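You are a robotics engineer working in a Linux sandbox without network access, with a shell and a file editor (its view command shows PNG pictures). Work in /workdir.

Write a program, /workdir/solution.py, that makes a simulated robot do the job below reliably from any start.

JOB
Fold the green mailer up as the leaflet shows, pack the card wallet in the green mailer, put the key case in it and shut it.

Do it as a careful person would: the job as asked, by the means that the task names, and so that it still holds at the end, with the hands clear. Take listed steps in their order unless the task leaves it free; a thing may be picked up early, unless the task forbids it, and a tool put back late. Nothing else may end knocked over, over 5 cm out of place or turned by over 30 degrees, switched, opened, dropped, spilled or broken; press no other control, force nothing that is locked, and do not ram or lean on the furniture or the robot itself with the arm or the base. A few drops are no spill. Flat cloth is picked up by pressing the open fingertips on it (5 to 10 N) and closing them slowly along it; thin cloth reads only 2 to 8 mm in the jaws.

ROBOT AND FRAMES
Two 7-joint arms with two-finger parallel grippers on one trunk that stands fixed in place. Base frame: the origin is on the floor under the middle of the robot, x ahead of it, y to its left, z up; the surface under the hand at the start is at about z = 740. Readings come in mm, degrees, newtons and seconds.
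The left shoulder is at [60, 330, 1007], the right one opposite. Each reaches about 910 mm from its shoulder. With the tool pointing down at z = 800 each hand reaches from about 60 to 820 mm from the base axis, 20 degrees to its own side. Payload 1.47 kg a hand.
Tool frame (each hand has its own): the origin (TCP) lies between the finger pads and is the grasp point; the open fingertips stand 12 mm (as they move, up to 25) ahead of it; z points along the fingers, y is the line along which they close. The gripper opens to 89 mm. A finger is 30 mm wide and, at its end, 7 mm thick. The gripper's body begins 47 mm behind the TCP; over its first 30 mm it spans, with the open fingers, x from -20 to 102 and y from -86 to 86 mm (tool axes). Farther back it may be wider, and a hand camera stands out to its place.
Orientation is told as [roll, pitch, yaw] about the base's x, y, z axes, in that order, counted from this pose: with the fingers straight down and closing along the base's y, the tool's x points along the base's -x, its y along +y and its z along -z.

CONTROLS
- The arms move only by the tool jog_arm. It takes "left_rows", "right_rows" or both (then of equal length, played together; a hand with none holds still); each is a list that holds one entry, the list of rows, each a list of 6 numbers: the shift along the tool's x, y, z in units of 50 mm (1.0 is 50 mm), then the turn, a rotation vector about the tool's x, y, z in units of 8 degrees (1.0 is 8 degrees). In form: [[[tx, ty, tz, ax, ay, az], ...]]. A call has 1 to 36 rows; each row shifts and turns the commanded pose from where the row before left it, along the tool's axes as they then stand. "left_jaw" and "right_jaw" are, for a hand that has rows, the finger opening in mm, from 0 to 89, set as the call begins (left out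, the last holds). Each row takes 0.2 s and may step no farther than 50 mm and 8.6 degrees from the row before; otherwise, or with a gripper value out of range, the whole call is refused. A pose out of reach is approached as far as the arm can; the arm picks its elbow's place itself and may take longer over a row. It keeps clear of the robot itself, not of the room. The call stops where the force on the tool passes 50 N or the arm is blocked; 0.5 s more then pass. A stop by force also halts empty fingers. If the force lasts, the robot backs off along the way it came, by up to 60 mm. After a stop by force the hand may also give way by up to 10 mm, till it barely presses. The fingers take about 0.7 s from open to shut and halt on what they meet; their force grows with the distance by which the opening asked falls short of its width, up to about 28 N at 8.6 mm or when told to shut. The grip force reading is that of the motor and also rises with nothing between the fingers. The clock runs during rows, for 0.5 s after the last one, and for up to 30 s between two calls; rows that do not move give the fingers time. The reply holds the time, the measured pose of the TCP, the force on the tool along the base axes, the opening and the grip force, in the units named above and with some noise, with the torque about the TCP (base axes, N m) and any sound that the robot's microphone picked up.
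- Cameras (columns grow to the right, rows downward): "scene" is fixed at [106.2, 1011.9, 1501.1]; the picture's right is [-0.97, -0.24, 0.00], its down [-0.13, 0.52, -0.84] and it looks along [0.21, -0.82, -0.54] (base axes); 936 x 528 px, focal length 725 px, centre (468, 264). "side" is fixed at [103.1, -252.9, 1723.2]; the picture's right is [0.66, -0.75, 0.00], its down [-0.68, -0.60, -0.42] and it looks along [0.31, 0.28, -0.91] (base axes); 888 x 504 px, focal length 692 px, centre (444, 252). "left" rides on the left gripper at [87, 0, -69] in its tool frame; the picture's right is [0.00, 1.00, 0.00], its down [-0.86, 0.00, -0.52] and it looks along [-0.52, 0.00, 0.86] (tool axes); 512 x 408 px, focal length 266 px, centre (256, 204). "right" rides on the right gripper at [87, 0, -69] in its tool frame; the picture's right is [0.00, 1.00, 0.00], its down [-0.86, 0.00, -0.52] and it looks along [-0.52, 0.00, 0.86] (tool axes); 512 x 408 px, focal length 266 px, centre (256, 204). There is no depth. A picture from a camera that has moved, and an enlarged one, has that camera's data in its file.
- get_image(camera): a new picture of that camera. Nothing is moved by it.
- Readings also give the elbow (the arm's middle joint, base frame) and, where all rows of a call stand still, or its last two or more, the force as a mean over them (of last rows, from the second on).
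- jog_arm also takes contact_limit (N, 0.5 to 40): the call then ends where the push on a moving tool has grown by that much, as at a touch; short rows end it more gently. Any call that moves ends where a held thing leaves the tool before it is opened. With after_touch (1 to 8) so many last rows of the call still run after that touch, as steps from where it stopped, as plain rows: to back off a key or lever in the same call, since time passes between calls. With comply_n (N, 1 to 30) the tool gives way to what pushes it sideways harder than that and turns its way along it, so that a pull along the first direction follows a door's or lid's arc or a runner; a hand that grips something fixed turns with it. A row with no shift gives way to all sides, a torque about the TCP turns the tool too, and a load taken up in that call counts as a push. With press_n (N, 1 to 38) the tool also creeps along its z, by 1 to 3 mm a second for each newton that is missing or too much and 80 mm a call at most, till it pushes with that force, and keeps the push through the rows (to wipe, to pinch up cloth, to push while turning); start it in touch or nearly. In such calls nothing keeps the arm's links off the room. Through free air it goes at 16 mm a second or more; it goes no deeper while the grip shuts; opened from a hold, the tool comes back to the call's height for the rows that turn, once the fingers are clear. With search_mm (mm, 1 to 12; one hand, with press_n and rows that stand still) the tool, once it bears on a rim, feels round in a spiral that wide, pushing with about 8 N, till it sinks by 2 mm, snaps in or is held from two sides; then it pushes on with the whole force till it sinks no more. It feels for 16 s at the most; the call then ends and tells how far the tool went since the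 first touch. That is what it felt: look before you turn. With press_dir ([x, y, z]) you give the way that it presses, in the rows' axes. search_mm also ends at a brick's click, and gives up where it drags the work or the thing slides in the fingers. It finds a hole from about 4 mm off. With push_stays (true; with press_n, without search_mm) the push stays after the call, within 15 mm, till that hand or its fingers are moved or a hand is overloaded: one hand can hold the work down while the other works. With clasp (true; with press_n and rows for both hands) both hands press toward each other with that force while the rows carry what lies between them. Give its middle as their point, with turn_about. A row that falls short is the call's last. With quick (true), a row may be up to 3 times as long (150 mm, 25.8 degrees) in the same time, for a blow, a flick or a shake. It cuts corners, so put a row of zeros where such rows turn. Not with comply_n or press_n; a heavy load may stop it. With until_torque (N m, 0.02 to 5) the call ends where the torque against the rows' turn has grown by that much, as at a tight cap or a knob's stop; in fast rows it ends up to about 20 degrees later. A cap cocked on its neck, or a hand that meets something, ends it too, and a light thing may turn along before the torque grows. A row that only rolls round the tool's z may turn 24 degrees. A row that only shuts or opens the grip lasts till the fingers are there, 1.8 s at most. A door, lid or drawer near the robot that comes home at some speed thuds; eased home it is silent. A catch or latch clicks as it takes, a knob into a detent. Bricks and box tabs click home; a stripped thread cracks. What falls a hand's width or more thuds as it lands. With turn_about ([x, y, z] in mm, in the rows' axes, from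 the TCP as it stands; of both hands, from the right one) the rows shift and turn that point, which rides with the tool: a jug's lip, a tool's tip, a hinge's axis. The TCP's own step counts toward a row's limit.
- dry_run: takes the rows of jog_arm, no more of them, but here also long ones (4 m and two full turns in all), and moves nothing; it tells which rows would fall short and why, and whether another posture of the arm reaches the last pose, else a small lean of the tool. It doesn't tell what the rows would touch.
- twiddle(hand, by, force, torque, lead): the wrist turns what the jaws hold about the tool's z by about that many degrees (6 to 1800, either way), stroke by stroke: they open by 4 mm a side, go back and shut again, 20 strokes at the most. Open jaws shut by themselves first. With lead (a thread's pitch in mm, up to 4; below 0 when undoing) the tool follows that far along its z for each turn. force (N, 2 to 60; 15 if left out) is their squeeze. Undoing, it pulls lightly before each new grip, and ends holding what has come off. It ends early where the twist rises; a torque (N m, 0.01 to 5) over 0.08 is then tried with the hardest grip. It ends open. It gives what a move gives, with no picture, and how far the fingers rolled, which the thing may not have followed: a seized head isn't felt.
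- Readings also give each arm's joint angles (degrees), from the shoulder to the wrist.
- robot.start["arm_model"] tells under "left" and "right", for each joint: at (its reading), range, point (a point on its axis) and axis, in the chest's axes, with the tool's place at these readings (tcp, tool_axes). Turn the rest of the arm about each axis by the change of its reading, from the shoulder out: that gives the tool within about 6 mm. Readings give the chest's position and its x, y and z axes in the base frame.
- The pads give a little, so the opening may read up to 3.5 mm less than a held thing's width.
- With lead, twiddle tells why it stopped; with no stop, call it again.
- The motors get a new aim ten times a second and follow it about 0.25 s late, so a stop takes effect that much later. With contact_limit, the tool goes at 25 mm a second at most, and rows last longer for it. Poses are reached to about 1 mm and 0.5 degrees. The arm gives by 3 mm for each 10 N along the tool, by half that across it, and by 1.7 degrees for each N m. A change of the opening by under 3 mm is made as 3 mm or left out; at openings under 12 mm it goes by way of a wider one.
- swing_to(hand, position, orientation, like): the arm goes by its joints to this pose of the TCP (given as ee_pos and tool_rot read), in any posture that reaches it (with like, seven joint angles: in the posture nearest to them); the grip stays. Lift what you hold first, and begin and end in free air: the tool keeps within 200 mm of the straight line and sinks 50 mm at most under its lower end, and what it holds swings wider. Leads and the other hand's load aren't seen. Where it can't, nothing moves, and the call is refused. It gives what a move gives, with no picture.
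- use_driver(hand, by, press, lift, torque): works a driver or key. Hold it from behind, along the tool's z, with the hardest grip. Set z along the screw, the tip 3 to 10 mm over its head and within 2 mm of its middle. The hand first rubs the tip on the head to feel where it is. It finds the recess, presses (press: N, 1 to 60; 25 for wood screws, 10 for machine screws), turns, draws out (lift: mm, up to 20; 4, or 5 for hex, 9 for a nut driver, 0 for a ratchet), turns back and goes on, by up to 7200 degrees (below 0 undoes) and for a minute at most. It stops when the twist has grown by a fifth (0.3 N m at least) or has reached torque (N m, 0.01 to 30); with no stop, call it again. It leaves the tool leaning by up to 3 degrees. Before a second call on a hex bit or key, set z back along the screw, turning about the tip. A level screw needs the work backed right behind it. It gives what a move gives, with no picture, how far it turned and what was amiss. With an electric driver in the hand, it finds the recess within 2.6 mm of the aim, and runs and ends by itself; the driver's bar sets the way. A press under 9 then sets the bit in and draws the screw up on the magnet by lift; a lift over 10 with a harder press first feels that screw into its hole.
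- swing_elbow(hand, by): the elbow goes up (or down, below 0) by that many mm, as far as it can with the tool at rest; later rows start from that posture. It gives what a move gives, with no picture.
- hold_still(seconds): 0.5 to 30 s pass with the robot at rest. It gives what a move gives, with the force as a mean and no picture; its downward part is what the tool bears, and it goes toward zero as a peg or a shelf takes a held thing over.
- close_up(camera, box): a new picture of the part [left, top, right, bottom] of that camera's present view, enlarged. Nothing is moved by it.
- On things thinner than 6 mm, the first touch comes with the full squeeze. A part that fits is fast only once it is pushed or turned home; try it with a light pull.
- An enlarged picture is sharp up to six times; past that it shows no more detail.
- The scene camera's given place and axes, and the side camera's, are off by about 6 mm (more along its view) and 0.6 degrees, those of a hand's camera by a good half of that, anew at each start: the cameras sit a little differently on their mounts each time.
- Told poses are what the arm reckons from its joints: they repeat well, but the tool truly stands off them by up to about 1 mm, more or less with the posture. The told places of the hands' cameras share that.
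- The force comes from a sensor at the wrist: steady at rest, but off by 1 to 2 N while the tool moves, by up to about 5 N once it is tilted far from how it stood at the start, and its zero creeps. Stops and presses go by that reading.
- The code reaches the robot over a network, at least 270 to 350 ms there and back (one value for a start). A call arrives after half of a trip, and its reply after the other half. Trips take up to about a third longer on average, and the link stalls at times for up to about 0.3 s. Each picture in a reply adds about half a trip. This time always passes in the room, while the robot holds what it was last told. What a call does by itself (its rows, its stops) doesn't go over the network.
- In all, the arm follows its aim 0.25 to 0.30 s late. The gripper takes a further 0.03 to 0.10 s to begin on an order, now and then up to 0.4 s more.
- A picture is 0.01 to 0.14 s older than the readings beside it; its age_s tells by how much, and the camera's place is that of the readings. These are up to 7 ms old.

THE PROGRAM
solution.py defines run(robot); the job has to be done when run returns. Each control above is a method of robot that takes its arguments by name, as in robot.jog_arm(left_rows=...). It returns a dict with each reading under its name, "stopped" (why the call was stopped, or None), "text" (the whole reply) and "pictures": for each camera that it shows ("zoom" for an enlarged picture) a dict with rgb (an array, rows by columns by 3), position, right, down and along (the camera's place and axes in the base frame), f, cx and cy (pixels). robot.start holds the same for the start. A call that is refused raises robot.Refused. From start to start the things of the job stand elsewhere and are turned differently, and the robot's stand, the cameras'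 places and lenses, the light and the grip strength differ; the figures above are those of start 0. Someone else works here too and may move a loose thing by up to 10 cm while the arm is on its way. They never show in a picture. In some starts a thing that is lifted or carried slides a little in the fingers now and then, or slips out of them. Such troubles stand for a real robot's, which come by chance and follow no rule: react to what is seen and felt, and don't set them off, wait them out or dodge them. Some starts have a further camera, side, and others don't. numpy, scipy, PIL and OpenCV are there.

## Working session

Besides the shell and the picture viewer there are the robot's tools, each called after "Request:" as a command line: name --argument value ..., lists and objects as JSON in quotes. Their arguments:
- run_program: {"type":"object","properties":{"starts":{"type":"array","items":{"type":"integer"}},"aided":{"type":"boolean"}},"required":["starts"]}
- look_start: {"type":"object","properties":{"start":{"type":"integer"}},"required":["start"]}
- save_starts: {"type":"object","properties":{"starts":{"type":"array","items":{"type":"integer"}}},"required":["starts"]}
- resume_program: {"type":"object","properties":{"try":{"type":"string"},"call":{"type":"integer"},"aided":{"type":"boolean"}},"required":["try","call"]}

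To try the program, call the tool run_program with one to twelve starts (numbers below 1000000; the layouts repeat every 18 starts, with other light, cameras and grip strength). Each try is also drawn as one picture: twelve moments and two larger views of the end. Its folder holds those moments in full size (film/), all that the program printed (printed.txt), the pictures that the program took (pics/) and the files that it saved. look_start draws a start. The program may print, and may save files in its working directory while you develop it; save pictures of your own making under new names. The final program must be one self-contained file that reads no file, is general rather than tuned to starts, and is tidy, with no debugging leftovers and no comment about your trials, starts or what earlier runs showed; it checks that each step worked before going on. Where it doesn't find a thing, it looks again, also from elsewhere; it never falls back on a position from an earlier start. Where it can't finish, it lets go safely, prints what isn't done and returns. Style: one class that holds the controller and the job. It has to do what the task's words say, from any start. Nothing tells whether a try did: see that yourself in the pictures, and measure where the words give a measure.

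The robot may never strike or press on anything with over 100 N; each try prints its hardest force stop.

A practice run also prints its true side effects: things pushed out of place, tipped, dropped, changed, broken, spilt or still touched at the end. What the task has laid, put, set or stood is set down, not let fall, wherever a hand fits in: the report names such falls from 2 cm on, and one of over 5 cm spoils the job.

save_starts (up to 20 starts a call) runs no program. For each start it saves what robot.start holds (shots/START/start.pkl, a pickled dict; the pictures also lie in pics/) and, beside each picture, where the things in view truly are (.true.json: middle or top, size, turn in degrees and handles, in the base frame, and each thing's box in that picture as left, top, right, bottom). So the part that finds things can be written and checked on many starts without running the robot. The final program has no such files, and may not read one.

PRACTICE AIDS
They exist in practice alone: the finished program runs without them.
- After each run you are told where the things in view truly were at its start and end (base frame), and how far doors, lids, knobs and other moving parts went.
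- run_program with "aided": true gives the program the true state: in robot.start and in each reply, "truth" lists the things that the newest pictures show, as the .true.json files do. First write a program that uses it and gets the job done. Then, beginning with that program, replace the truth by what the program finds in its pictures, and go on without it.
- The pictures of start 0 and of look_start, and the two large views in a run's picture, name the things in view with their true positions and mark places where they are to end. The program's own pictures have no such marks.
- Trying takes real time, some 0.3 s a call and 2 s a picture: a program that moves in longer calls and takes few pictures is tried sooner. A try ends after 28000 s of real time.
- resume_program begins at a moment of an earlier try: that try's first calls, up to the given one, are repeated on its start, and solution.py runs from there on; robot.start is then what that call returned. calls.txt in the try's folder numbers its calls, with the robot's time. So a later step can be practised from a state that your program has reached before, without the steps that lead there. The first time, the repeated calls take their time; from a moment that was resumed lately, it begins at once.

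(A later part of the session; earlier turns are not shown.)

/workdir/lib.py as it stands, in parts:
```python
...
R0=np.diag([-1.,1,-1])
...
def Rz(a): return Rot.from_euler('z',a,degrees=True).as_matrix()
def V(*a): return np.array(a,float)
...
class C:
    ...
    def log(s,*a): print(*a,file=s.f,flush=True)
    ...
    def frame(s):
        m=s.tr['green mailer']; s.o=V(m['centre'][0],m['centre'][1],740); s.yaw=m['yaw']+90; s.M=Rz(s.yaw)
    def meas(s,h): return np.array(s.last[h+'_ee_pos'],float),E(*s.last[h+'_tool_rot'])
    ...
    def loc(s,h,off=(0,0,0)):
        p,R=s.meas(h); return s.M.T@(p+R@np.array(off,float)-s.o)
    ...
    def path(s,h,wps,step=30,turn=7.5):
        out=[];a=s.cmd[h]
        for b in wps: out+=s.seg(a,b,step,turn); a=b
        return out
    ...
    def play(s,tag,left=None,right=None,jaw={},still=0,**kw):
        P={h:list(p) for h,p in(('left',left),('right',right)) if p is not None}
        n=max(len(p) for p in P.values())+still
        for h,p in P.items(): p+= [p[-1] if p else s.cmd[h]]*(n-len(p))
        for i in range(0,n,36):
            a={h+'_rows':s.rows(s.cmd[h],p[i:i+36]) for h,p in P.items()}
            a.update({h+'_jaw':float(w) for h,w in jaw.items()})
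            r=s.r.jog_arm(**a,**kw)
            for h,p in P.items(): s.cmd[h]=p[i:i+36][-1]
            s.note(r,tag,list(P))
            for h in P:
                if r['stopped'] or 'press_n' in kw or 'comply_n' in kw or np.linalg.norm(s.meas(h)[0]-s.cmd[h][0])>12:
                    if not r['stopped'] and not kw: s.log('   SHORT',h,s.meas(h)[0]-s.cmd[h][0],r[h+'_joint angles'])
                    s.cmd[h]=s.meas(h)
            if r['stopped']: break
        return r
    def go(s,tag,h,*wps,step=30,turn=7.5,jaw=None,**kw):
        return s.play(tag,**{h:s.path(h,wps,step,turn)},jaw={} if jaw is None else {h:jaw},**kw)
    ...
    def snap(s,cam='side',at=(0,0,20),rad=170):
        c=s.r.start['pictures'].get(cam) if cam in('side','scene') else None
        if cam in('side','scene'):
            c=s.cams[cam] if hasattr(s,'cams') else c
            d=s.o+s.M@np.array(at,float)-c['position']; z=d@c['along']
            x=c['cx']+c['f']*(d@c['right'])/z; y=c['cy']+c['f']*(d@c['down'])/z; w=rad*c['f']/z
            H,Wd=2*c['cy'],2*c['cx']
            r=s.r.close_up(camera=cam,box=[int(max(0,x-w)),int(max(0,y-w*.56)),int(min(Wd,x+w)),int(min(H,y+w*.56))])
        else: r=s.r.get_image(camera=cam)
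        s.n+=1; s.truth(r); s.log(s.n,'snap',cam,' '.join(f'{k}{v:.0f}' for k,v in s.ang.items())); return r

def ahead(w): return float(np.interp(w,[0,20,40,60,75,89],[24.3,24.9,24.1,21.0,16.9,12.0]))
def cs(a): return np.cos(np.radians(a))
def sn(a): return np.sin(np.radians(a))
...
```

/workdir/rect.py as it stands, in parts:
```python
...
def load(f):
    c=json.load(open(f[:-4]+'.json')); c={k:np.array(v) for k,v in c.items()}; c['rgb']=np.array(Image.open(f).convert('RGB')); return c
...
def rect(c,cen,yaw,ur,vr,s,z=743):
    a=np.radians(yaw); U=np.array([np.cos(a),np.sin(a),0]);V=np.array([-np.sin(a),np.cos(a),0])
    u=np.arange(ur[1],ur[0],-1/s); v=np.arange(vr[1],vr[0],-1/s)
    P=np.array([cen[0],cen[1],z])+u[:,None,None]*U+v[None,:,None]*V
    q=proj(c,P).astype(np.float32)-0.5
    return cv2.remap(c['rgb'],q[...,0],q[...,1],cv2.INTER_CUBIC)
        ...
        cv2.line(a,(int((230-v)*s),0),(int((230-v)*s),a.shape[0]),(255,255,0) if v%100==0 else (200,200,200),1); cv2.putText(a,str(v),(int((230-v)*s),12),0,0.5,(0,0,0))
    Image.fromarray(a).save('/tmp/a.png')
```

```bash
cd /workdir; tail -n +6 $(ls -d runs/* | tail -1)/log.txt | sed 's/| l [^|]*|//'
```

```text
6 push t=16 | r [-122.1  -21.7   24.6] F[-12.9  -2.4   7.3] w0 ||  box[ 4.  -1.  -0.5]0
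7 lift t=18 | r [-118.3  -22.5   26.3] F[-12.9  -1.5   0.1] w0 || F2 box[ 8.  -2.  -0.5]1
8 lift t=21 | r [-115.   -22.2   31.8] F[-14.4  -2.1  -0.9] w0 || F7 box[10.  -2.  -0.5]1
9 lift t=23 | r [-114.   -22.5   37.1] F[-14.7  -1.8  -1. ] w0 || F12 box[11.  -2.  -0.5]1
10 lift t=25 | r [-112.5  -22.4   42.9] F[-14.3  -2.2  -0. ] w0 || F18 box[11.  -2.  -0.5]1
11 lift t=27 | r [-110.2  -22.3   49.2] F[-14.4  -2.7   1.7] w0 || F25 box[11.  -2.  -0.5]1
12 lift t=30 | r [-106.6  -22.3   56.1] F[-13.4  -2.8   3.3] w0 || F33 box[11.  -2.  -0.5]1
13 snap scene B0 F33 rfe0 rbe0 ro0 lbe0 lo0 L-0 lfe0 rt-0 lt0 rw0
14 back t=34 | r [-130.8  -21.1   46.6] F[ 0.4 -0.1  0.1] w0 || F12
15 hold t=36  r [-130.8  -21.1   46.6] F[ 0.4 -0.1  0. ] w0 || F12
16 hold t=47  r [-130.8  -21.1   46.6] F[ 0.3 -0.1  0. ] w0 || F12
17 press t=50 | F12
18 in t=55 | r [-126.2  -29.6   23.5] F[-15.6  -1.8   2.6] w0 || F10
19 push10 t=57 | r [-117.5  -29.    25.6] F[-18.9  -2.7   3.9] w0 || F12 box[ 8.   0.9 -0.5]0
20 push20 t=59 | r [-115.1  -28.7   33.4] F[-16.5  -2.3   4. ] w0 || F20 box[ 8.   0.9 -0.5]0
21 push30 t=62 | r [-111.9  -29.1   41.1] F[-16.8  -2.9   5.2] w0 || F29 box[ 8.   0.9 -0.5]0
22 push40 t=64 | r [-107.4  -28.7   48.6] F[-17.   -3.5   7. ] w0 || F38 box[ 8.   0.9 -0.5]0
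23 push50 t=66 | r [-100.1  -28.9   56.4] F[-14.8  -3.7   9.8] w0 || F48 box[ 8.   0.9 -0.5]0
24 push60 t=68 | r [-93.  -28.8  62. ] F[-13.8  -4.4  12.9] w0 || F57 box[ 8.   0.9 -0.5]0
25 push70 t=70 | r [-82.7 -29.   67.6] F[-10.8  -4.2  13.9] w0 || F69 box[ 8.   0.9 -0.5]0
26 push80 t=73 | r [-74.2 -28.4  67.9] F[-5.5 -0.4  7. ] w0 || F79 box[ 8.   0.9 -0.5]0
27 push90 t=75 | r [-65.5 -28.3  68.5] F[-4.   0.6  6. ] w0 || F89 box[ 8.   0.9 -0.5]0
28 rel80 t=77 | r [-72.5 -28.4  67.7] F[-2.8  0.5  5.2] w0 || F82 box[ 8.   0.9 -0.5]0
29 rel70 t=80 | r [-80.5 -28.2  65.7] F[-3.9 -0.6  7.1] w0 || F74 box[ 8.   0.9 -0.5]0
30 rel60 t=82 | r [-88.4 -28.3  62.6] F[-5.6 -1.1  9.2] w0 || F65 box[ 8.   0.9 -0.5]0
31 rel50 t=84 | r [-95.4 -28.4  58.3] F[-7.6 -2.2 11.5] w0 || F57 box[ 8.   0.9 -0.5]0
32 rel40 t=86 | r [-102.6  -28.3   53.5] F[-11.9  -3.5  14. ] w0 || F48 box[ 8.   0.9 -0.5]0
33 rel30 t=88 | r [-110.2  -28.4   45.8] F[-17.4  -4.7  15. ] w0 || F38 box[ 8.   0.9 -0.5]0
34 hold t=90  r [-110.1  -28.3   45.8] F[-17.2  -4.8  14.4] w0 || F38 box[ 8.   0.9 -0.5]0
35 hold t=101  r [-110.   -28.3   45.8] F[-16.9  -4.7  14.4] w0 || F38 box[ 8.   0.9 -0.5]0
36 push80 t=106 | r [-72.5 -28.   67.7] F[-3.8  0.1  6.4] w0 || F82 box[ 8.   0.9 -0.5]0
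37 push90 t=109 | r [-64.  -28.1  68.3] F[-3.5  0.5  6. ] w0 || F90 box[ 8.   0.9 -0.5]0
38 push100 t=111 | r [-56.9 -28.3  67.1] F[-2.8  1.   3.8] w0 || F99 box[ 8.   0.9 -0.5]0
39 push110 t=113 | r [-49.8 -28.4  65.1] F[-2.7  1.5  2.2] w0 || F108 box[ 8.   0.9 -0.5]0
40 rel t=120 | r [-95.1 -29.6  50.1] F[-0.   0.5 -0.3] w0 || F59 box[ 8.   0.9 -0.5]0
41 hold t=122  r [-95.1 -29.6  50.1] F[-0.   0.5 -0.3] w0 || F59 box[ 8.   0.9 -0.5]0
42 hold t=132  r [-95.1 -29.7  50.1] F[-0.   0.5 -0.3] w0 || F59 box[ 7.   0.9 -0.5]0
43 push80 t=136 | r [-73.1 -29.8  63.7] F[-1.5 -0.1 -0.5] w0 || F84 box[ 7.   0.9 -0.5]0
44 push90 t=139 | r [-65.2 -30.1  64.2] F[-2.3  0.9 -0.5] w0 || F92 box[ 7.   0.9 -0.5]0
45 push100 t=141 | r [-57.3 -30.2  63.7] F[-2.9  0.8 -0.8] w0 || F101 box[ 7.   0.9 -0.5]0
46 push110 t=143 | r [-50.4 -30.3  62.7] F[-3.5  0.3  0.3] w0 || F108 box[ 7.   0.9 -0.5]0
47 push120 t=146 | r [-42.5 -30.3  59.5] F[-3.6 -0.1  0.5] w0 || F119 box[ 7.   0.9 -0.5]0
48 push130 t=148 | r [-36.1 -30.5  56. ] F[-4.   0.5  0.3] w0 || F128 box[ 7.   0.9 -0.5]0
49 rel t=155 | r [-96.1 -29.5  48.6] F[-0.3  0.4 -0. ] w0 || F72 box[ 7.   0.9 -0.5]0
50 hold t=157  r [-96.1 -29.5  48.6] F[-0.3  0.4 -0. ] w0 || F72 box[ 7.   0.9 -0.5]0
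51 hold t=168  r [-96.1 -29.5  48.6] F[-0.3  0.3 -0. ] w0 || F72 box[ 7.   0.9 -0.5]0
52 push80 t=172 | r [-73.6 -30.5  61.5] F[-1.2  0.2 -0.8] w0 || F84 box[ 7.   0.9 -0.5]0
53 push90 t=174 | r [-66.1 -30.   62.8] F[-1.6  0.5 -0.7] w0 || F92 box[ 7.   0.9 -0.5]0
54 push100 t=177 | r [-58.2 -30.2  62.1] F[-1.8  0.5 -0.7] w0 || F101 box[ 7.   0.9 -0.5]0
55 push110 t=179 | r [-50.8 -30.3  60.8] F[-2.2  0.5  0.8] w0 || F109 box[ 7.   0.9 -0.5]0
56 push120 t=181 | r [-44.  -30.3  58. ] F[-3.1  0.5  0.4] w0 || F119 box[ 7.   0.9 -0.5]0
57 push130 t=183 | r [-37.5 -30.   53.9] F[-3.2  0.1  1.3] w0 || F129 box[ 7.   0.9 -0.5]0
58 push140 t=186 | r [-32.6 -30.1  49.6] F[-6.2 -1.1  3.8] w0 || F137 rfe-5 lfe-5 box[ 7.   0.9 -0.5]0
59 push150 t=188 | r [-29.1 -30.2  45.3] F[-9.5 -3.9 10.3] w0 || F145 rfe-22 lfe-22 box[ 7.   0.9 -0.5]0
60 rel t=196 | r [-97.3 -29.6  49.5] F[0.1 0.4 0.1] w0 || F83 rfe-8 lfe-8 box[ 7.   0.9 -0.5]0
61 rel t=197 | r [-97.3 -29.6  49.6] F[0.1 0.3 0.1] w0 || F83 rfe-8 lfe-8 box[ 7.   0.9 -0.5]0
62 hold t=199  r [-97.4 -29.6  49.6] F[0.  0.3 0.1] w0 || F83 rfe-8 lfe-8 box[ 7.   0.9 -0.5]0
63 hold t=210  r [-97.4 -29.6  49.6] F[0.  0.3 0.1] w0 || F83 rfe-8 lfe-8 box[ 7.   0.9 -0.5]0
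64 hold t=241  r [-97.3 -29.6  49.6] F[-0.1  0.4  0.2] w0 || F83 rfe-8 lfe-8 box[ 6.   0.9 -0.5]0
65 snap scene F83 B0 rfe-8 ro0 rbe0 lo0 lbe0 L-0 lfe-8 rt-0 lt0 rw0
```

```bash
cd /workdir
cat > /tmp/maps.py <<'EOF'
import sys; sys.path.insert(0,'/workdir')
from rect import *
import pickle
T=[]
for s in range(18):
    st=pickle.load(open(f'/workdir/shots/{s}/start.pkl','rb'))
    ims=[]
    for c in ['side','scene']:
        cam=st['pictures'][c]; cam={k:np.array(v) for k,v in cam.items()}
        a=rect(cam,(0,0),0,(120,880),(-500,560),0.35,z=741).astype(float)
        ims.append(a)
    bad=lambda a:(a.min(-1)>175)|(a.sum(-1)==0)
    m=cv2.dilate(bad(ims[0]).astype(np.uint8),np.ones((9,9)))>0
    a=np.where((m&~bad(ims[1]))[...,None],ims[1],ims[0]).astype(np.uint8).copy()
    for x in range(200,880,100): cv2.line(a,(0,int((880-x)*.35)),(8,int((880-x)*.35)),(255,255,0))
    cv2.circle(a,(int(560*.35),int((880-400)*.35)),3,(255,0,255),-1)
    cv2.putText(a,str(s),(12,20),0,0.7,(255,0,0),2); T.append(a)
T+= [T[0]*0]*2
Image.fromarray(np.vstack([np.hstack(T[i*5:i*5+5]) for i in range(4)])).save('/tmp/a.png')
EOF
python3 /tmp/maps.py
```

```text
(no output)
```

View /tmp/a.png

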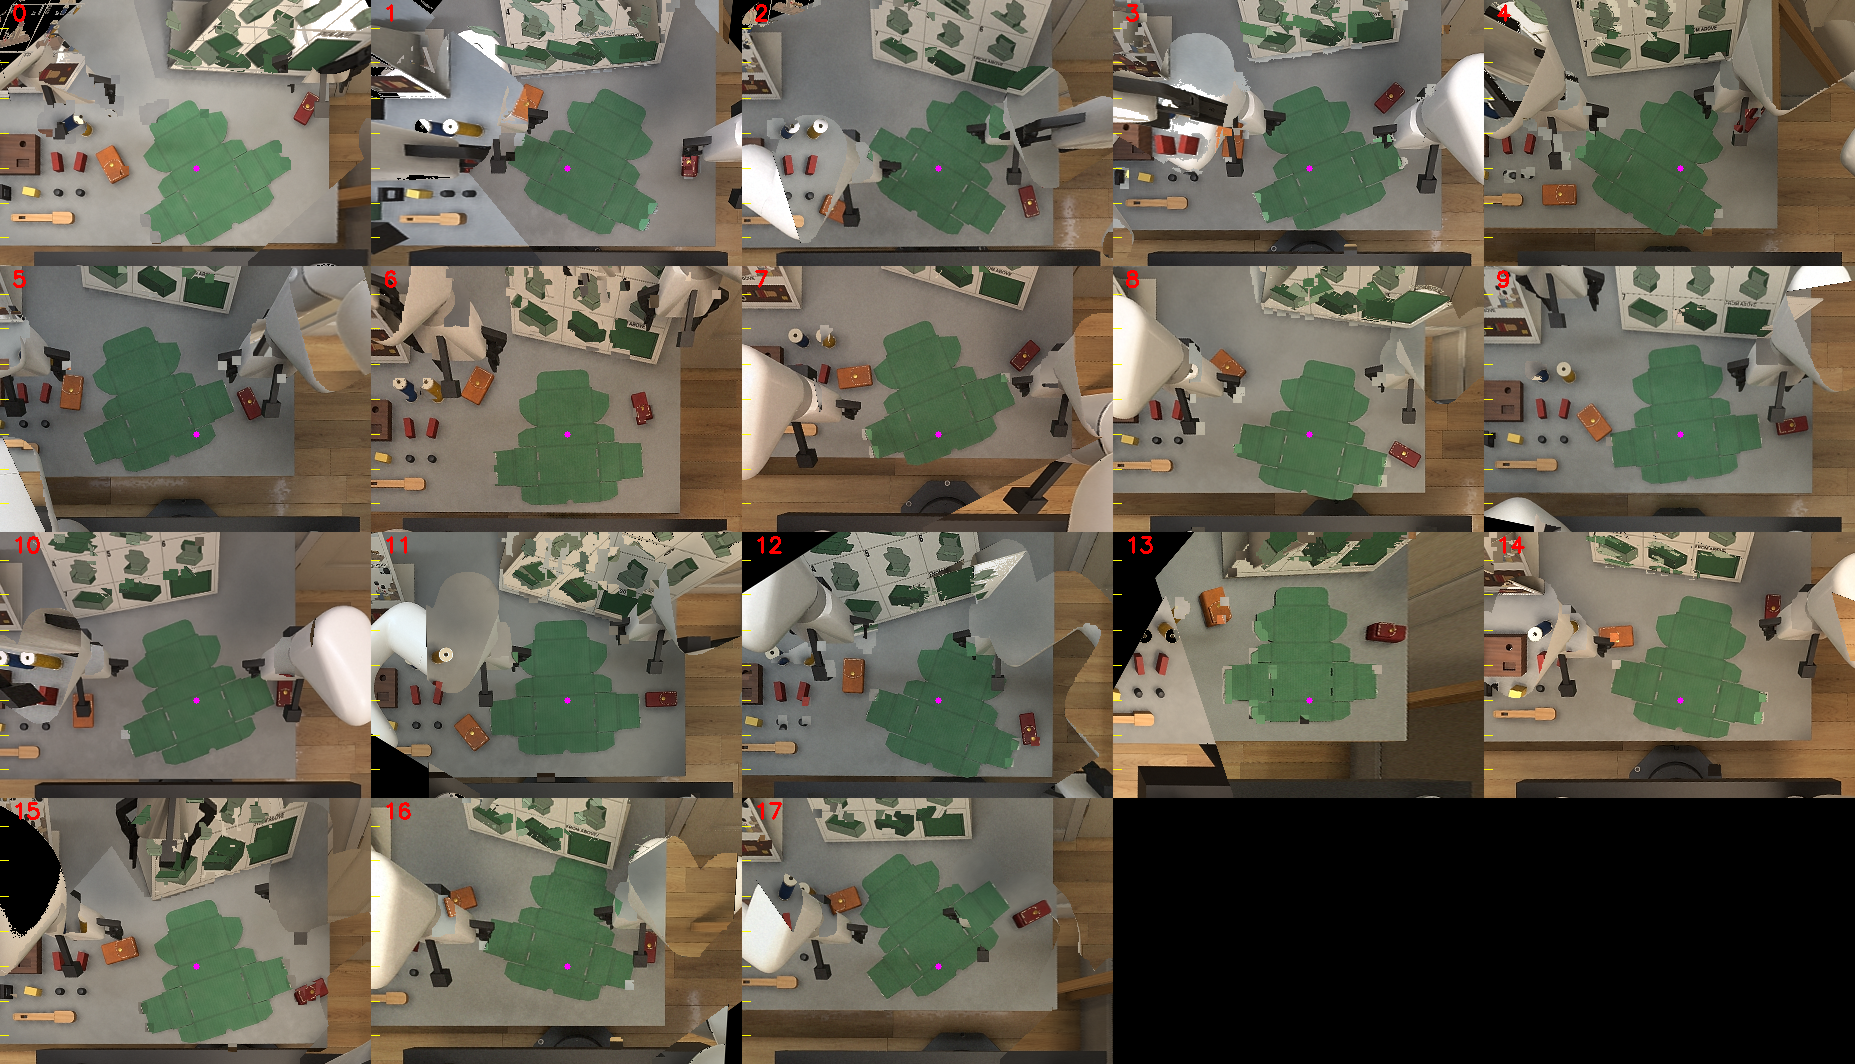

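```bash
cd /workdir
cat >> lib.py <<'EOF'
def unit(a): a=np.array(a,float); return a/np.linalg.norm(a)
def ori(lean_u=0,lean_v=0,cam=180):
    """tool whose top leans toward +u/+v by these angles; cam = heading of the camera (deg, 0=+u)"""
    z=-unit([np.tan(np.radians(lean_u)),np.tan(np.radians(lean_v)),1]); 
    ax=np.cross([0,0,-1],z); n=np.linalg.norm(ax)
    T=Rot.from_rotvec(ax/n*np.arccos(-z[2])).as_matrix() if n>1e-9 else np.eye(3)
    return T@Rz(cam-180)@R0
MIR=np.diag([1.,-1,1])
class Side:
    def __init__(s,c,sg): s.c=c; s.sg=sg; s.h=L if sg>0 else R; s.o=R if sg>0 else L
    def v(s,p): return np.array(p,float)*[1,s.sg,1]
    def W(s,p,Q,off=None,w=0):
        off=V(0,0,ahead(w)) if off is None else np.array(off,float)
        return s.c.W(s.v(p),Q if s.sg>0 else MIR@Q@MIR,s.v(off))
    def tip(s,h,w=0): return s.v(s.c.loc(h,(0,0,ahead(w))))
def sup(Q,n,w=0): return 15*abs(Q[:,0]@n)+(w/2+5.3)*abs(Q[:,1]@n)
def fl(a): return [float(x) for x in a]
def hold(c,S,h,uv,Q,w=0,force=22,via=60,**kw):
    z=3+sup(Q,V(0,0,1),w)
    c.go('hold',h,S.W((*uv,z+via),Q,w=w),S.W((*uv,z+2),Q,w=w),jaw=w)
    c.play('press',**{h:[]},still=9,press_n=force,push_stays=True,press_dir=fl(c.cmd[h][1].T@V(0,0,-1)))
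def rise(c,h,dz=60,**kw):
    p,Q=c.meas(h); c.cmd[h]=(p,Q); c.go('rise',h,(p+V(0,0,dz),Q),**kw)
EOF
cat > steps.py <<'EOF'
def back_wall(c,S):
    P,H=S.h,S.o
    n=unit([0.945,0.327,0]); e=V(202,106,0)
    Q=ori(0,0,180+19)
    c.play('pre',**{P:c.path(P,[S.W(e+n*22+V(0,0,120),Q)]),H:c.path(H,[S.W((-25,25,120),ori(-15,-25))])},jaw={P:0,H:0})
    hold(c,S,H,(-25,25),ori(-15,-25),via=20)
    c.frame()
    c.go('low',P,S.W(e+n*22+V(0,0,10),Q),S.W(e+n*20+V(0,0,-.7),Q),S.W(e+n*15+V(0,0,-.7),Q),step=20,still=1)
    d=fl(c.cmd[P][1].T@c.M@S.v(-n))
    c.play('push',**{P:[]},still=8,press_n=8,press_dir=d,push_stays=True)
    p,Qw=c.cmd[P]
    c.play('lift',**{P:[(p+c.M@V(-148*(1-cs(a)),0,148*sn(a)),Qw) for a in np.linspace(1.5,27,18)]},press_n=8,press_dir=d)
    c.frame()
    def at(a):
        k=np.clip((a-27)/30,0,1); Q=ori(0,25*k,199-19*k); d=20*k
        nn=n*(1-k)+V(1,0,0)*k
        if a<=90: p=V(54+148*cs(a)+1.5*sn(a),106,1.5+148*sn(a)-d)+nn*15
        else: p=V(54+128*cs(a)+1.5+15,106,1.5+128*sn(a))
        return S.W(p-V(0,8*k,0),Q)
    c.go('arc',P,*[at(a) for a in range(32,63,5)],step=8)
    c.go('arc',P,*[at(a) for a in range(66,111,4)],step=12)
    c.snap('scene',(50,0,80),300)
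    c.go('rel',P,*[at(a) for a in range(100,69,-10)],S.W((150,170,150),ori(0,25)),step=20)
    rise(c,H,40)
    Q=ori(0,-20,270)
    c.play('pre',**{H:c.path(H,[S.W((-10,-100,100),ori(0,-20,200)),S.W((-10,-130,100),ori(0,-20,230)),S.W((0,-165,60),Q)]),P:c.path(P,[S.W((190,120,240),ori()),S.W((215,0,240),ori())])})
def back_wall2(c,S):
    pass
EOF
python3 - <<'EOF'
s=open('/workdir/steps.py').read()
a=s.index("    Q=ori(0,-20,270)")
s=s[:a]+'''    # right-hand camera heading goes 180 -> 90 -> 0 -> -90
    Q=ori(0,-20,-90)
    c.play('pre',**{H:c.path(H,[S.W((-20,-165,130),ori(0,0,180)),S.W((-20,-200,200),ori(0,0,90)),S.W((-20,-220,200),ori(0,0,0)),S.W((0,-165,60),Q)]),P:c.path(P,[S.W((190,120,240),ori()),S.W((215,0,240),ori())])})
    c.log(c.last[H+'_joint angles'])
    hold(c,S,H,(0,-165),Q,w=70,via=20)
    c.frame()
    Q=ori()
    def at(a,r=196):
        if a<=90: return S.W((54+216*cs(a)+1.5+15,0,1.5+216*sn(a)-20),Q)
        return S.W((54+r*cs(a)+1.5*sn(a)+15,0,1.5+r*sn(a)-1.5*cs(a)),Q)
    c.go('over',P,*[at(a) for a in range(45,131,5)],step=20)
    c.go('over',P,at(135,130),at(140,80),at(140,52),step=10)
    for a in (145,150,155,160):
        c.go(f'over{a}',P,at(a,52),step=2,still=2)
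        if a in(150,160):
            c.go('rel',P,at(140,52),at(125,100),at(110,196),at(90),at(70),step=15)
            c.snap('scene',(50,0,80),300)
            if a==150: c.go('again',P,at(90),at(110,196),at(130,150),at(140,52),at(150,52),step=15)
    c.go('up',P,S.W((150,100,260),Q))
    rise(c,H,60)
def front_wall(c,S):
    P,H=S.o,S.h
    Q=ori(); QH=ori(0,30)
    c.play('pre',**{P:c.path(P,[S.W((-20,-220,200),ori(0,0,-90)),S.W((-20,-220,200),ori(0,0,0)),S.W((-60,-200,200),ori(0,0,90)),S.W((-140,-60,100),Q)]),H:c.path(H,[S.W((100,220,240),Q),S.W((-20,200,200),Q),S.W((15,20,100),QH)])},jaw={P:0,H:0})
    c.frame()
    hold(c,S,H,(22,-15),QH,force=28,via=30)
    c.frame(); v=-22
    c.go('low',P,S.W((-133,v,10),Q),S.W((-131,v,-.7),Q),S.W((-125,v,-.7),Q),step=20,still=1)
    d=fl(c.cmd[P][1].T@c.M@V(1,0,0))
    c.play('push',**{P:[]},still=12,press_n=15,press_dir=d,push_stays=True)
    p,Qw=c.cmd[P]
    c.play('lift',**{P:[(p+c.M@V(57*(1-cs(a)),0,57*sn(a)),Qw) for a in np.linspace(2,36,18)]},press_n=15,press_dir=d)
    c.frame()
    def at(a):
        k=np.clip((a-36)/30,0,1); Q=ori(0,-20*k); d=12*k; vv=v-15*k
        if a<=90: return S.W((-54-57*cs(a)-1.5*sn(a)-15,vv,1.5+57*sn(a)-d),Q)
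        return S.W((-54-45*cs(a)-1.5*sn(a)-15,vv,1.5+45*sn(a)-1.5*cs(a)),Q)
    c.go('arc',P,*[at(a) for a in range(42,91,6)],step=5)
    c.go('arc',P,*[at(a) for a in range(95,136,5)],step=5,still=2)
    c.go('rel',P,*[at(a) for a in range(120,59,-15)],step=10)
    for k in range(2):
        c.go('arc',P,*[at(a) for a in range(75,136,10)],step=8,still=2)
        if k: c.hold(15)
        c.go('rel',P,*[at(a) for a in range(120,59,-15)],step=10)
    c.go('arc',P,*[at(a) for a in range(75,156,10)],step=8,still=2)
    c.go('rel',P,*[at(a) for a in range(140,59,-15)],step=10)
    c.snap('scene',(0,0,40),200)
EOF
echo "def run(robot):
    c=C(robot); S=Side(c,1)
    back_wall(c,S); front_wall(c,S)" > e1.py
python3 - <<'EOF'
s=open('/workdir/steps.py').read()
EOF
sed -n '/Q=ori(0,-20,270)/p' steps.py
```

```text
    Q=ori(0,-20,270)  File "<stdin>", line 3
    s=s[:a]+'''    # right-hand camera heading goes 180 -> 90 -> 0 -> -90
            ^
SyntaxError: unterminated triple-quoted string literal (detected at line 49)
```

```bash
cd /workdir; ls; cat lib.py; echo ------; cat steps.py; echo -----; cat e1.py
```

```text
e1.py
geo.py
kin.py
lib.py
mont.py
pics
rect.py
runs
shots
solution.py
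start0
steps.py
import numpy as np, json
from scipy.spatial.transform import Rotation as Rot
np.set_printoptions(precision=1,suppress=True,linewidth=200)
R0=np.diag([-1.,1,-1])
def E(r,p,y): return Rot.from_euler('xyz',[r,p,y],degrees=True).as_matrix()@R0
def Rx(a): return Rot.from_euler('x',a,degrees=True).as_matrix()
def Ry(a): return Rot.from_euler('y',a,degrees=True).as_matrix()
def Rz(a): return Rot.from_euler('z',a,degrees=True).as_matrix()
def V(*a): return np.array(a,float)
SHORT={'front wall':'F','back wall':'B','lid':'L','tuck flap':'T','left front ear':'lfe','right front ear':'rfe','left back ear':'lbe','right back ear':'rbe','left lid wing':'lw','right lid wing':'rw','left outer wall':'lo','left wall top':'lt','left inner wall':'li','right outer wall':'ro','right wall top':'rt','right inner wall':'ri'}
class C:
    def __init__(s,robot):
        s.r=robot; s.last=robot.start; s.f=open('log.txt','w'); s.n=0
        s.cmd={h:s.meas(h) for h in('left','right')}
        s.tr={}; s.truth(robot.start); s.frame()
    def log(s,*a): print(*a,file=s.f,flush=True)
    def truth(s,r):
        s.ang={}
        for t in r.get('truth') or []:
            s.tr[t['name']]=t
            n=t['name'][13:]
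            if n in SHORT: s.ang[SHORT[n]]=t['now']
    def frame(s):
        m=s.tr['green mailer']; s.o=V(m['centre'][0],m['centre'][1],740); s.yaw=m['yaw']+90; s.M=Rz(s.yaw)
    def meas(s,h): return np.array(s.last[h+'_ee_pos'],float),E(*s.last[h+'_tool_rot'])
    def W(s,p,R,off=(0,0,0)):
        R=s.M@R; return s.o+s.M@np.array(p,float)-R@np.array(off,float),R
    def loc(s,h,off=(0,0,0)):
        p,R=s.meas(h); return s.M.T@(p+R@np.array(off,float)-s.o)
    def force(s,h): return s.M.T@np.array(s.last.get(h+'_mean force',s.last[h+'_wrist_force']))
    def seg(s,a,b,step=30,turn=7.5,n=None):
        rv=Rot.from_matrix(a[1].T@b[1]).as_rotvec()
        n=n or max(1,int(np.ceil(max(np.linalg.norm(b[0]-a[0])/step,np.degrees(np.linalg.norm(rv))/turn))))
        return [(a[0]+(b[0]-a[0])*k/n,a[1]@Rot.from_rotvec(rv*k/n).as_matrix()) for k in range(1,n+1)]
    def path(s,h,wps,step=30,turn=7.5):
        out=[];a=s.cmd[h]
        for b in wps: out+=s.seg(a,b,step,turn); a=b
        return out
    def rows(s,a,ps):
        out=[]
        for b in ps:
            out.append([float(x) for x in np.r_[a[1].T@(b[0]-a[0])/50,Rot.from_matrix(a[1].T@b[1]).as_rotvec(degrees=True)/8]]); a=b
        return [out]
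    def note(s,r,tag,hs=('left','right')):
        s.last=r; s.truth(r); s.n+=1
        m=s.tr['green mailer']
        t=f"{s.n} {tag} t={r['t']:.0f}"
        for h in hs: t+=f" | {h[0]} {s.loc(h)} F{s.force(h)} w{r[h+'_width']:.0f}"
        if r['stopped']: t+=' STOP '+str(r['stopped'])[:75]
        extra=[l for l in r['text'].split('\n') if not l.startswith(('t:','left_','right_','chest','left joints','right joints'))]
        extra=[l for l in extra if not l.startswith(('stopped in','stops so far'))]
        if extra: t+=' TXT '+' '.join(extra)[:300]
        t+=' || '+' '.join(f'{k}{v:.0f}' for k,v in s.ang.items() if abs(v)>0.6)
        d=s.M.T@(V(*m['centre'])-s.o)-V(0,0,1.5); dy=m['yaw']+90-s.yaw
        if np.abs(d).max()>1.6 or abs(dy)>1.1: t+=f" box{d}{dy:.0f}"
        s.log(t)
    def play(s,tag,left=None,right=None,jaw={},still=0,**kw):
        P={h:list(p) for h,p in(('left',left),('right',right)) if p is not None}
        n=max(len(p) for p in P.values())+still
        for h,p in P.items(): p+= [p[-1] if p else s.cmd[h]]*(n-len(p))
        for i in range(0,n,36):
            a={h+'_rows':s.rows(s.cmd[h],p[i:i+36]) for h,p in P.items()}
            a.update({h+'_jaw':float(w) for h,w in jaw.items()})
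            r=s.r.jog_arm(**a,**kw)
            for h,p in P.items(): s.cmd[h]=p[i:i+36][-1]
            s.note(r,tag,list(P))
            for h in P:
                if r['stopped'] or 'press_n' in kw or 'comply_n' in kw or np.linalg.norm(s.meas(h)[0]-s.cmd[h][0])>12:
                    if not r['stopped'] and not kw: s.log('   SHORT',h,s.meas(h)[0]-s.cmd[h][0],r[h+'_joint angles'])
                    s.cmd[h]=s.meas(h)
            if r['stopped']: break
        return r
    def go(s,tag,h,*wps,step=30,turn=7.5,jaw=None,**kw):
        return s.play(tag,**{h:s.path(h,wps,step,turn)},jaw={} if jaw is None else {h:jaw},**kw)
    def swing(s,h,pose,like=None):
        e=Rot.from_matrix(pose[1]@R0).as_euler('xyz',degrees=True)
        kw={} if like is None else {'like':[float(x) for x in like]}
        r=s.r.swing_to(hand=h,position=[float(x) for x in pose[0]],orientation=[float(x) for x in e],**kw)
        s.note(r,'swing',[h]); s.cmd[h]=s.meas(h); s.log('   q',r[h+'_joint angles'])
    def hold(s,t=1,tag='hold'): s.note(s.r.hold_still(seconds=t),tag)
    def snap(s,cam='side',at=(0,0,20),rad=170):
        c=s.r.start['pictures'].get(cam) if cam in('side','scene') else None
        if cam in('side','scene'):
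            c=s.cams[cam] if hasattr(s,'cams') else c
            d=s.o+s.M@np.array(at,float)-c['position']; z=d@c['along']
            x=c['cx']+c['f']*(d@c['right'])/z; y=c['cy']+c['f']*(d@c['down'])/z; w=rad*c['f']/z
            H,Wd=2*c['cy'],2*c['cx']
            r=s.r.close_up(camera=cam,box=[int(max(0,x-w)),int(max(0,y-w*.56)),int(min(Wd,x+w)),int(min(H,y+w*.56))])
        else: r=s.r.get_image(camera=cam)
        s.n+=1; s.truth(r); s.log(s.n,'snap',cam,' '.join(f'{k}{v:.0f}' for k,v in s.ang.items())); return r

def ahead(w): return float(np.interp(w,[0,20,40,60,75,89],[24.3,24.9,24.1,21.0,16.9,12.0]))
def cs(a): return np.cos(np.radians(a))
def sn(a): return np.sin(np.radians(a))
L,R='left','right'
def unit(a): a=np.array(a,float); return a/np.linalg.norm(a)
def ori(lean_u=0,lean_v=0,cam=180):
    """tool whose top leans toward +u/+v by these angles; cam = heading of the camera (deg, 0=+u)"""
    z=-unit([np.tan(np.radians(lean_u)),np.tan(np.radians(lean_v)),1]); 
    ax=np.cross([0,0,-1],z); n=np.linalg.norm(ax)
    T=Rot.from_rotvec(ax/n*np.arccos(-z[2])).as_matrix() if n>1e-9 else np.eye(3)
    return T@Rz(cam-180)@R0
MIR=np.diag([1.,-1,1])
class Side:
    def __init__(s,c,sg): s.c=c; s.sg=sg; s.h=L if sg>0 else R; s.o=R if sg>0 else L
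    def v(s,p): return np.array(p,float)*[1,s.sg,1]
    def W(s,p,Q,off=None,w=0):
        off=V(0,0,ahead(w)) if off is None else np.array(off,float)
        return s.c.W(s.v(p),Q if s.sg>0 else MIR@Q@MIR,s.v(off))
    def tip(s,h,w=0): return s.v(s.c.loc(h,(0,0,ahead(w))))
def sup(Q,n,w=0): return 15*abs(Q[:,0]@n)+(w/2+5.3)*abs(Q[:,1]@n)
def fl(a): return [float(x) for x in a]
def hold(c,S,h,uv,Q,w=0,force=22,via=60,**kw):
    z=3+sup(Q,V(0,0,1),w)
    c.go('hold',h,S.W((*uv,z+via),Q,w=w),S.W((*uv,z+2),Q,w=w),jaw=w)
    c.play('press',**{h:[]},still=9,press_n=force,push_stays=True,press_dir=fl(c.cmd[h][1].T@V(0,0,-1)))
def rise(c,h,dz=60,**kw):
    p,Q=c.meas(h); c.cmd[h]=(p,Q); c.go('rise',h,(p+V(0,0,dz),Q),**kw)
------
def back_wall(c,S):
    P,H=S.h,S.o
    n=unit([0.945,0.327,0]); e=V(202,106,0)
    Q=ori(0,0,180+19)
    c.play('pre',**{P:c.path(P,[S.W(e+n*22+V(0,0,120),Q)]),H:c.path(H,[S.W((-25,25,120),ori(-15,-25))])},jaw={P:0,H:0})
    hold(c,S,H,(-25,25),ori(-15,-25),via=20)
    c.frame()
    c.go('low',P,S.W(e+n*22+V(0,0,10),Q),S.W(e+n*20+V(0,0,-.7),Q),S.W(e+n*15+V(0,0,-.7),Q),step=20,still=1)
    d=fl(c.cmd[P][1].T@c.M@S.v(-n))
    c.play('push',**{P:[]},still=8,press_n=8,press_dir=d,push_stays=True)
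    p,Qw=c.cmd[P]
    c.play('lift',**{P:[(p+c.M@V(-148*(1-cs(a)),0,148*sn(a)),Qw) for a in np.linspace(1.5,27,18)]},press_n=8,press_dir=d)
    c.frame()
    def at(a):
        k=np.clip((a-27)/30,0,1); Q=ori(0,25*k,199-19*k); d=20*k
        nn=n*(1-k)+V(1,0,0)*k
        if a<=90: p=V(54+148*cs(a)+1.5*sn(a),106,1.5+148*sn(a)-d)+nn*15
        else: p=V(54+128*cs(a)+1.5+15,106,1.5+128*sn(a))
        return S.W(p-V(0,8*k,0),Q)
    c.go('arc',P,*[at(a) for a in range(32,63,5)],step=8)
    c.go('arc',P,*[at(a) for a in range(66,111,4)],step=12)
    c.snap('scene',(50,0,80),300)
    c.go('rel',P,*[at(a) for a in range(100,69,-10)],S.W((150,170,150),ori(0,25)),step=20)
    rise(c,H,40)
    Q=ori(0,-20,270)
    c.play('pre',**{H:c.path(H,[S.W((-10,-100,100),ori(0,-20,200)),S.W((-10,-130,100),ori(0,-20,230)),S.W((0,-165,60),Q)]),P:c.path(P,[S.W((190,120,240),ori()),S.W((215,0,240),ori())])})
def back_wall2(c,S):
    pass
-----
def run(robot):
    c=C(robot); S=Side(c,1)
    back_wall(c,S); front_wall(c,S)
```

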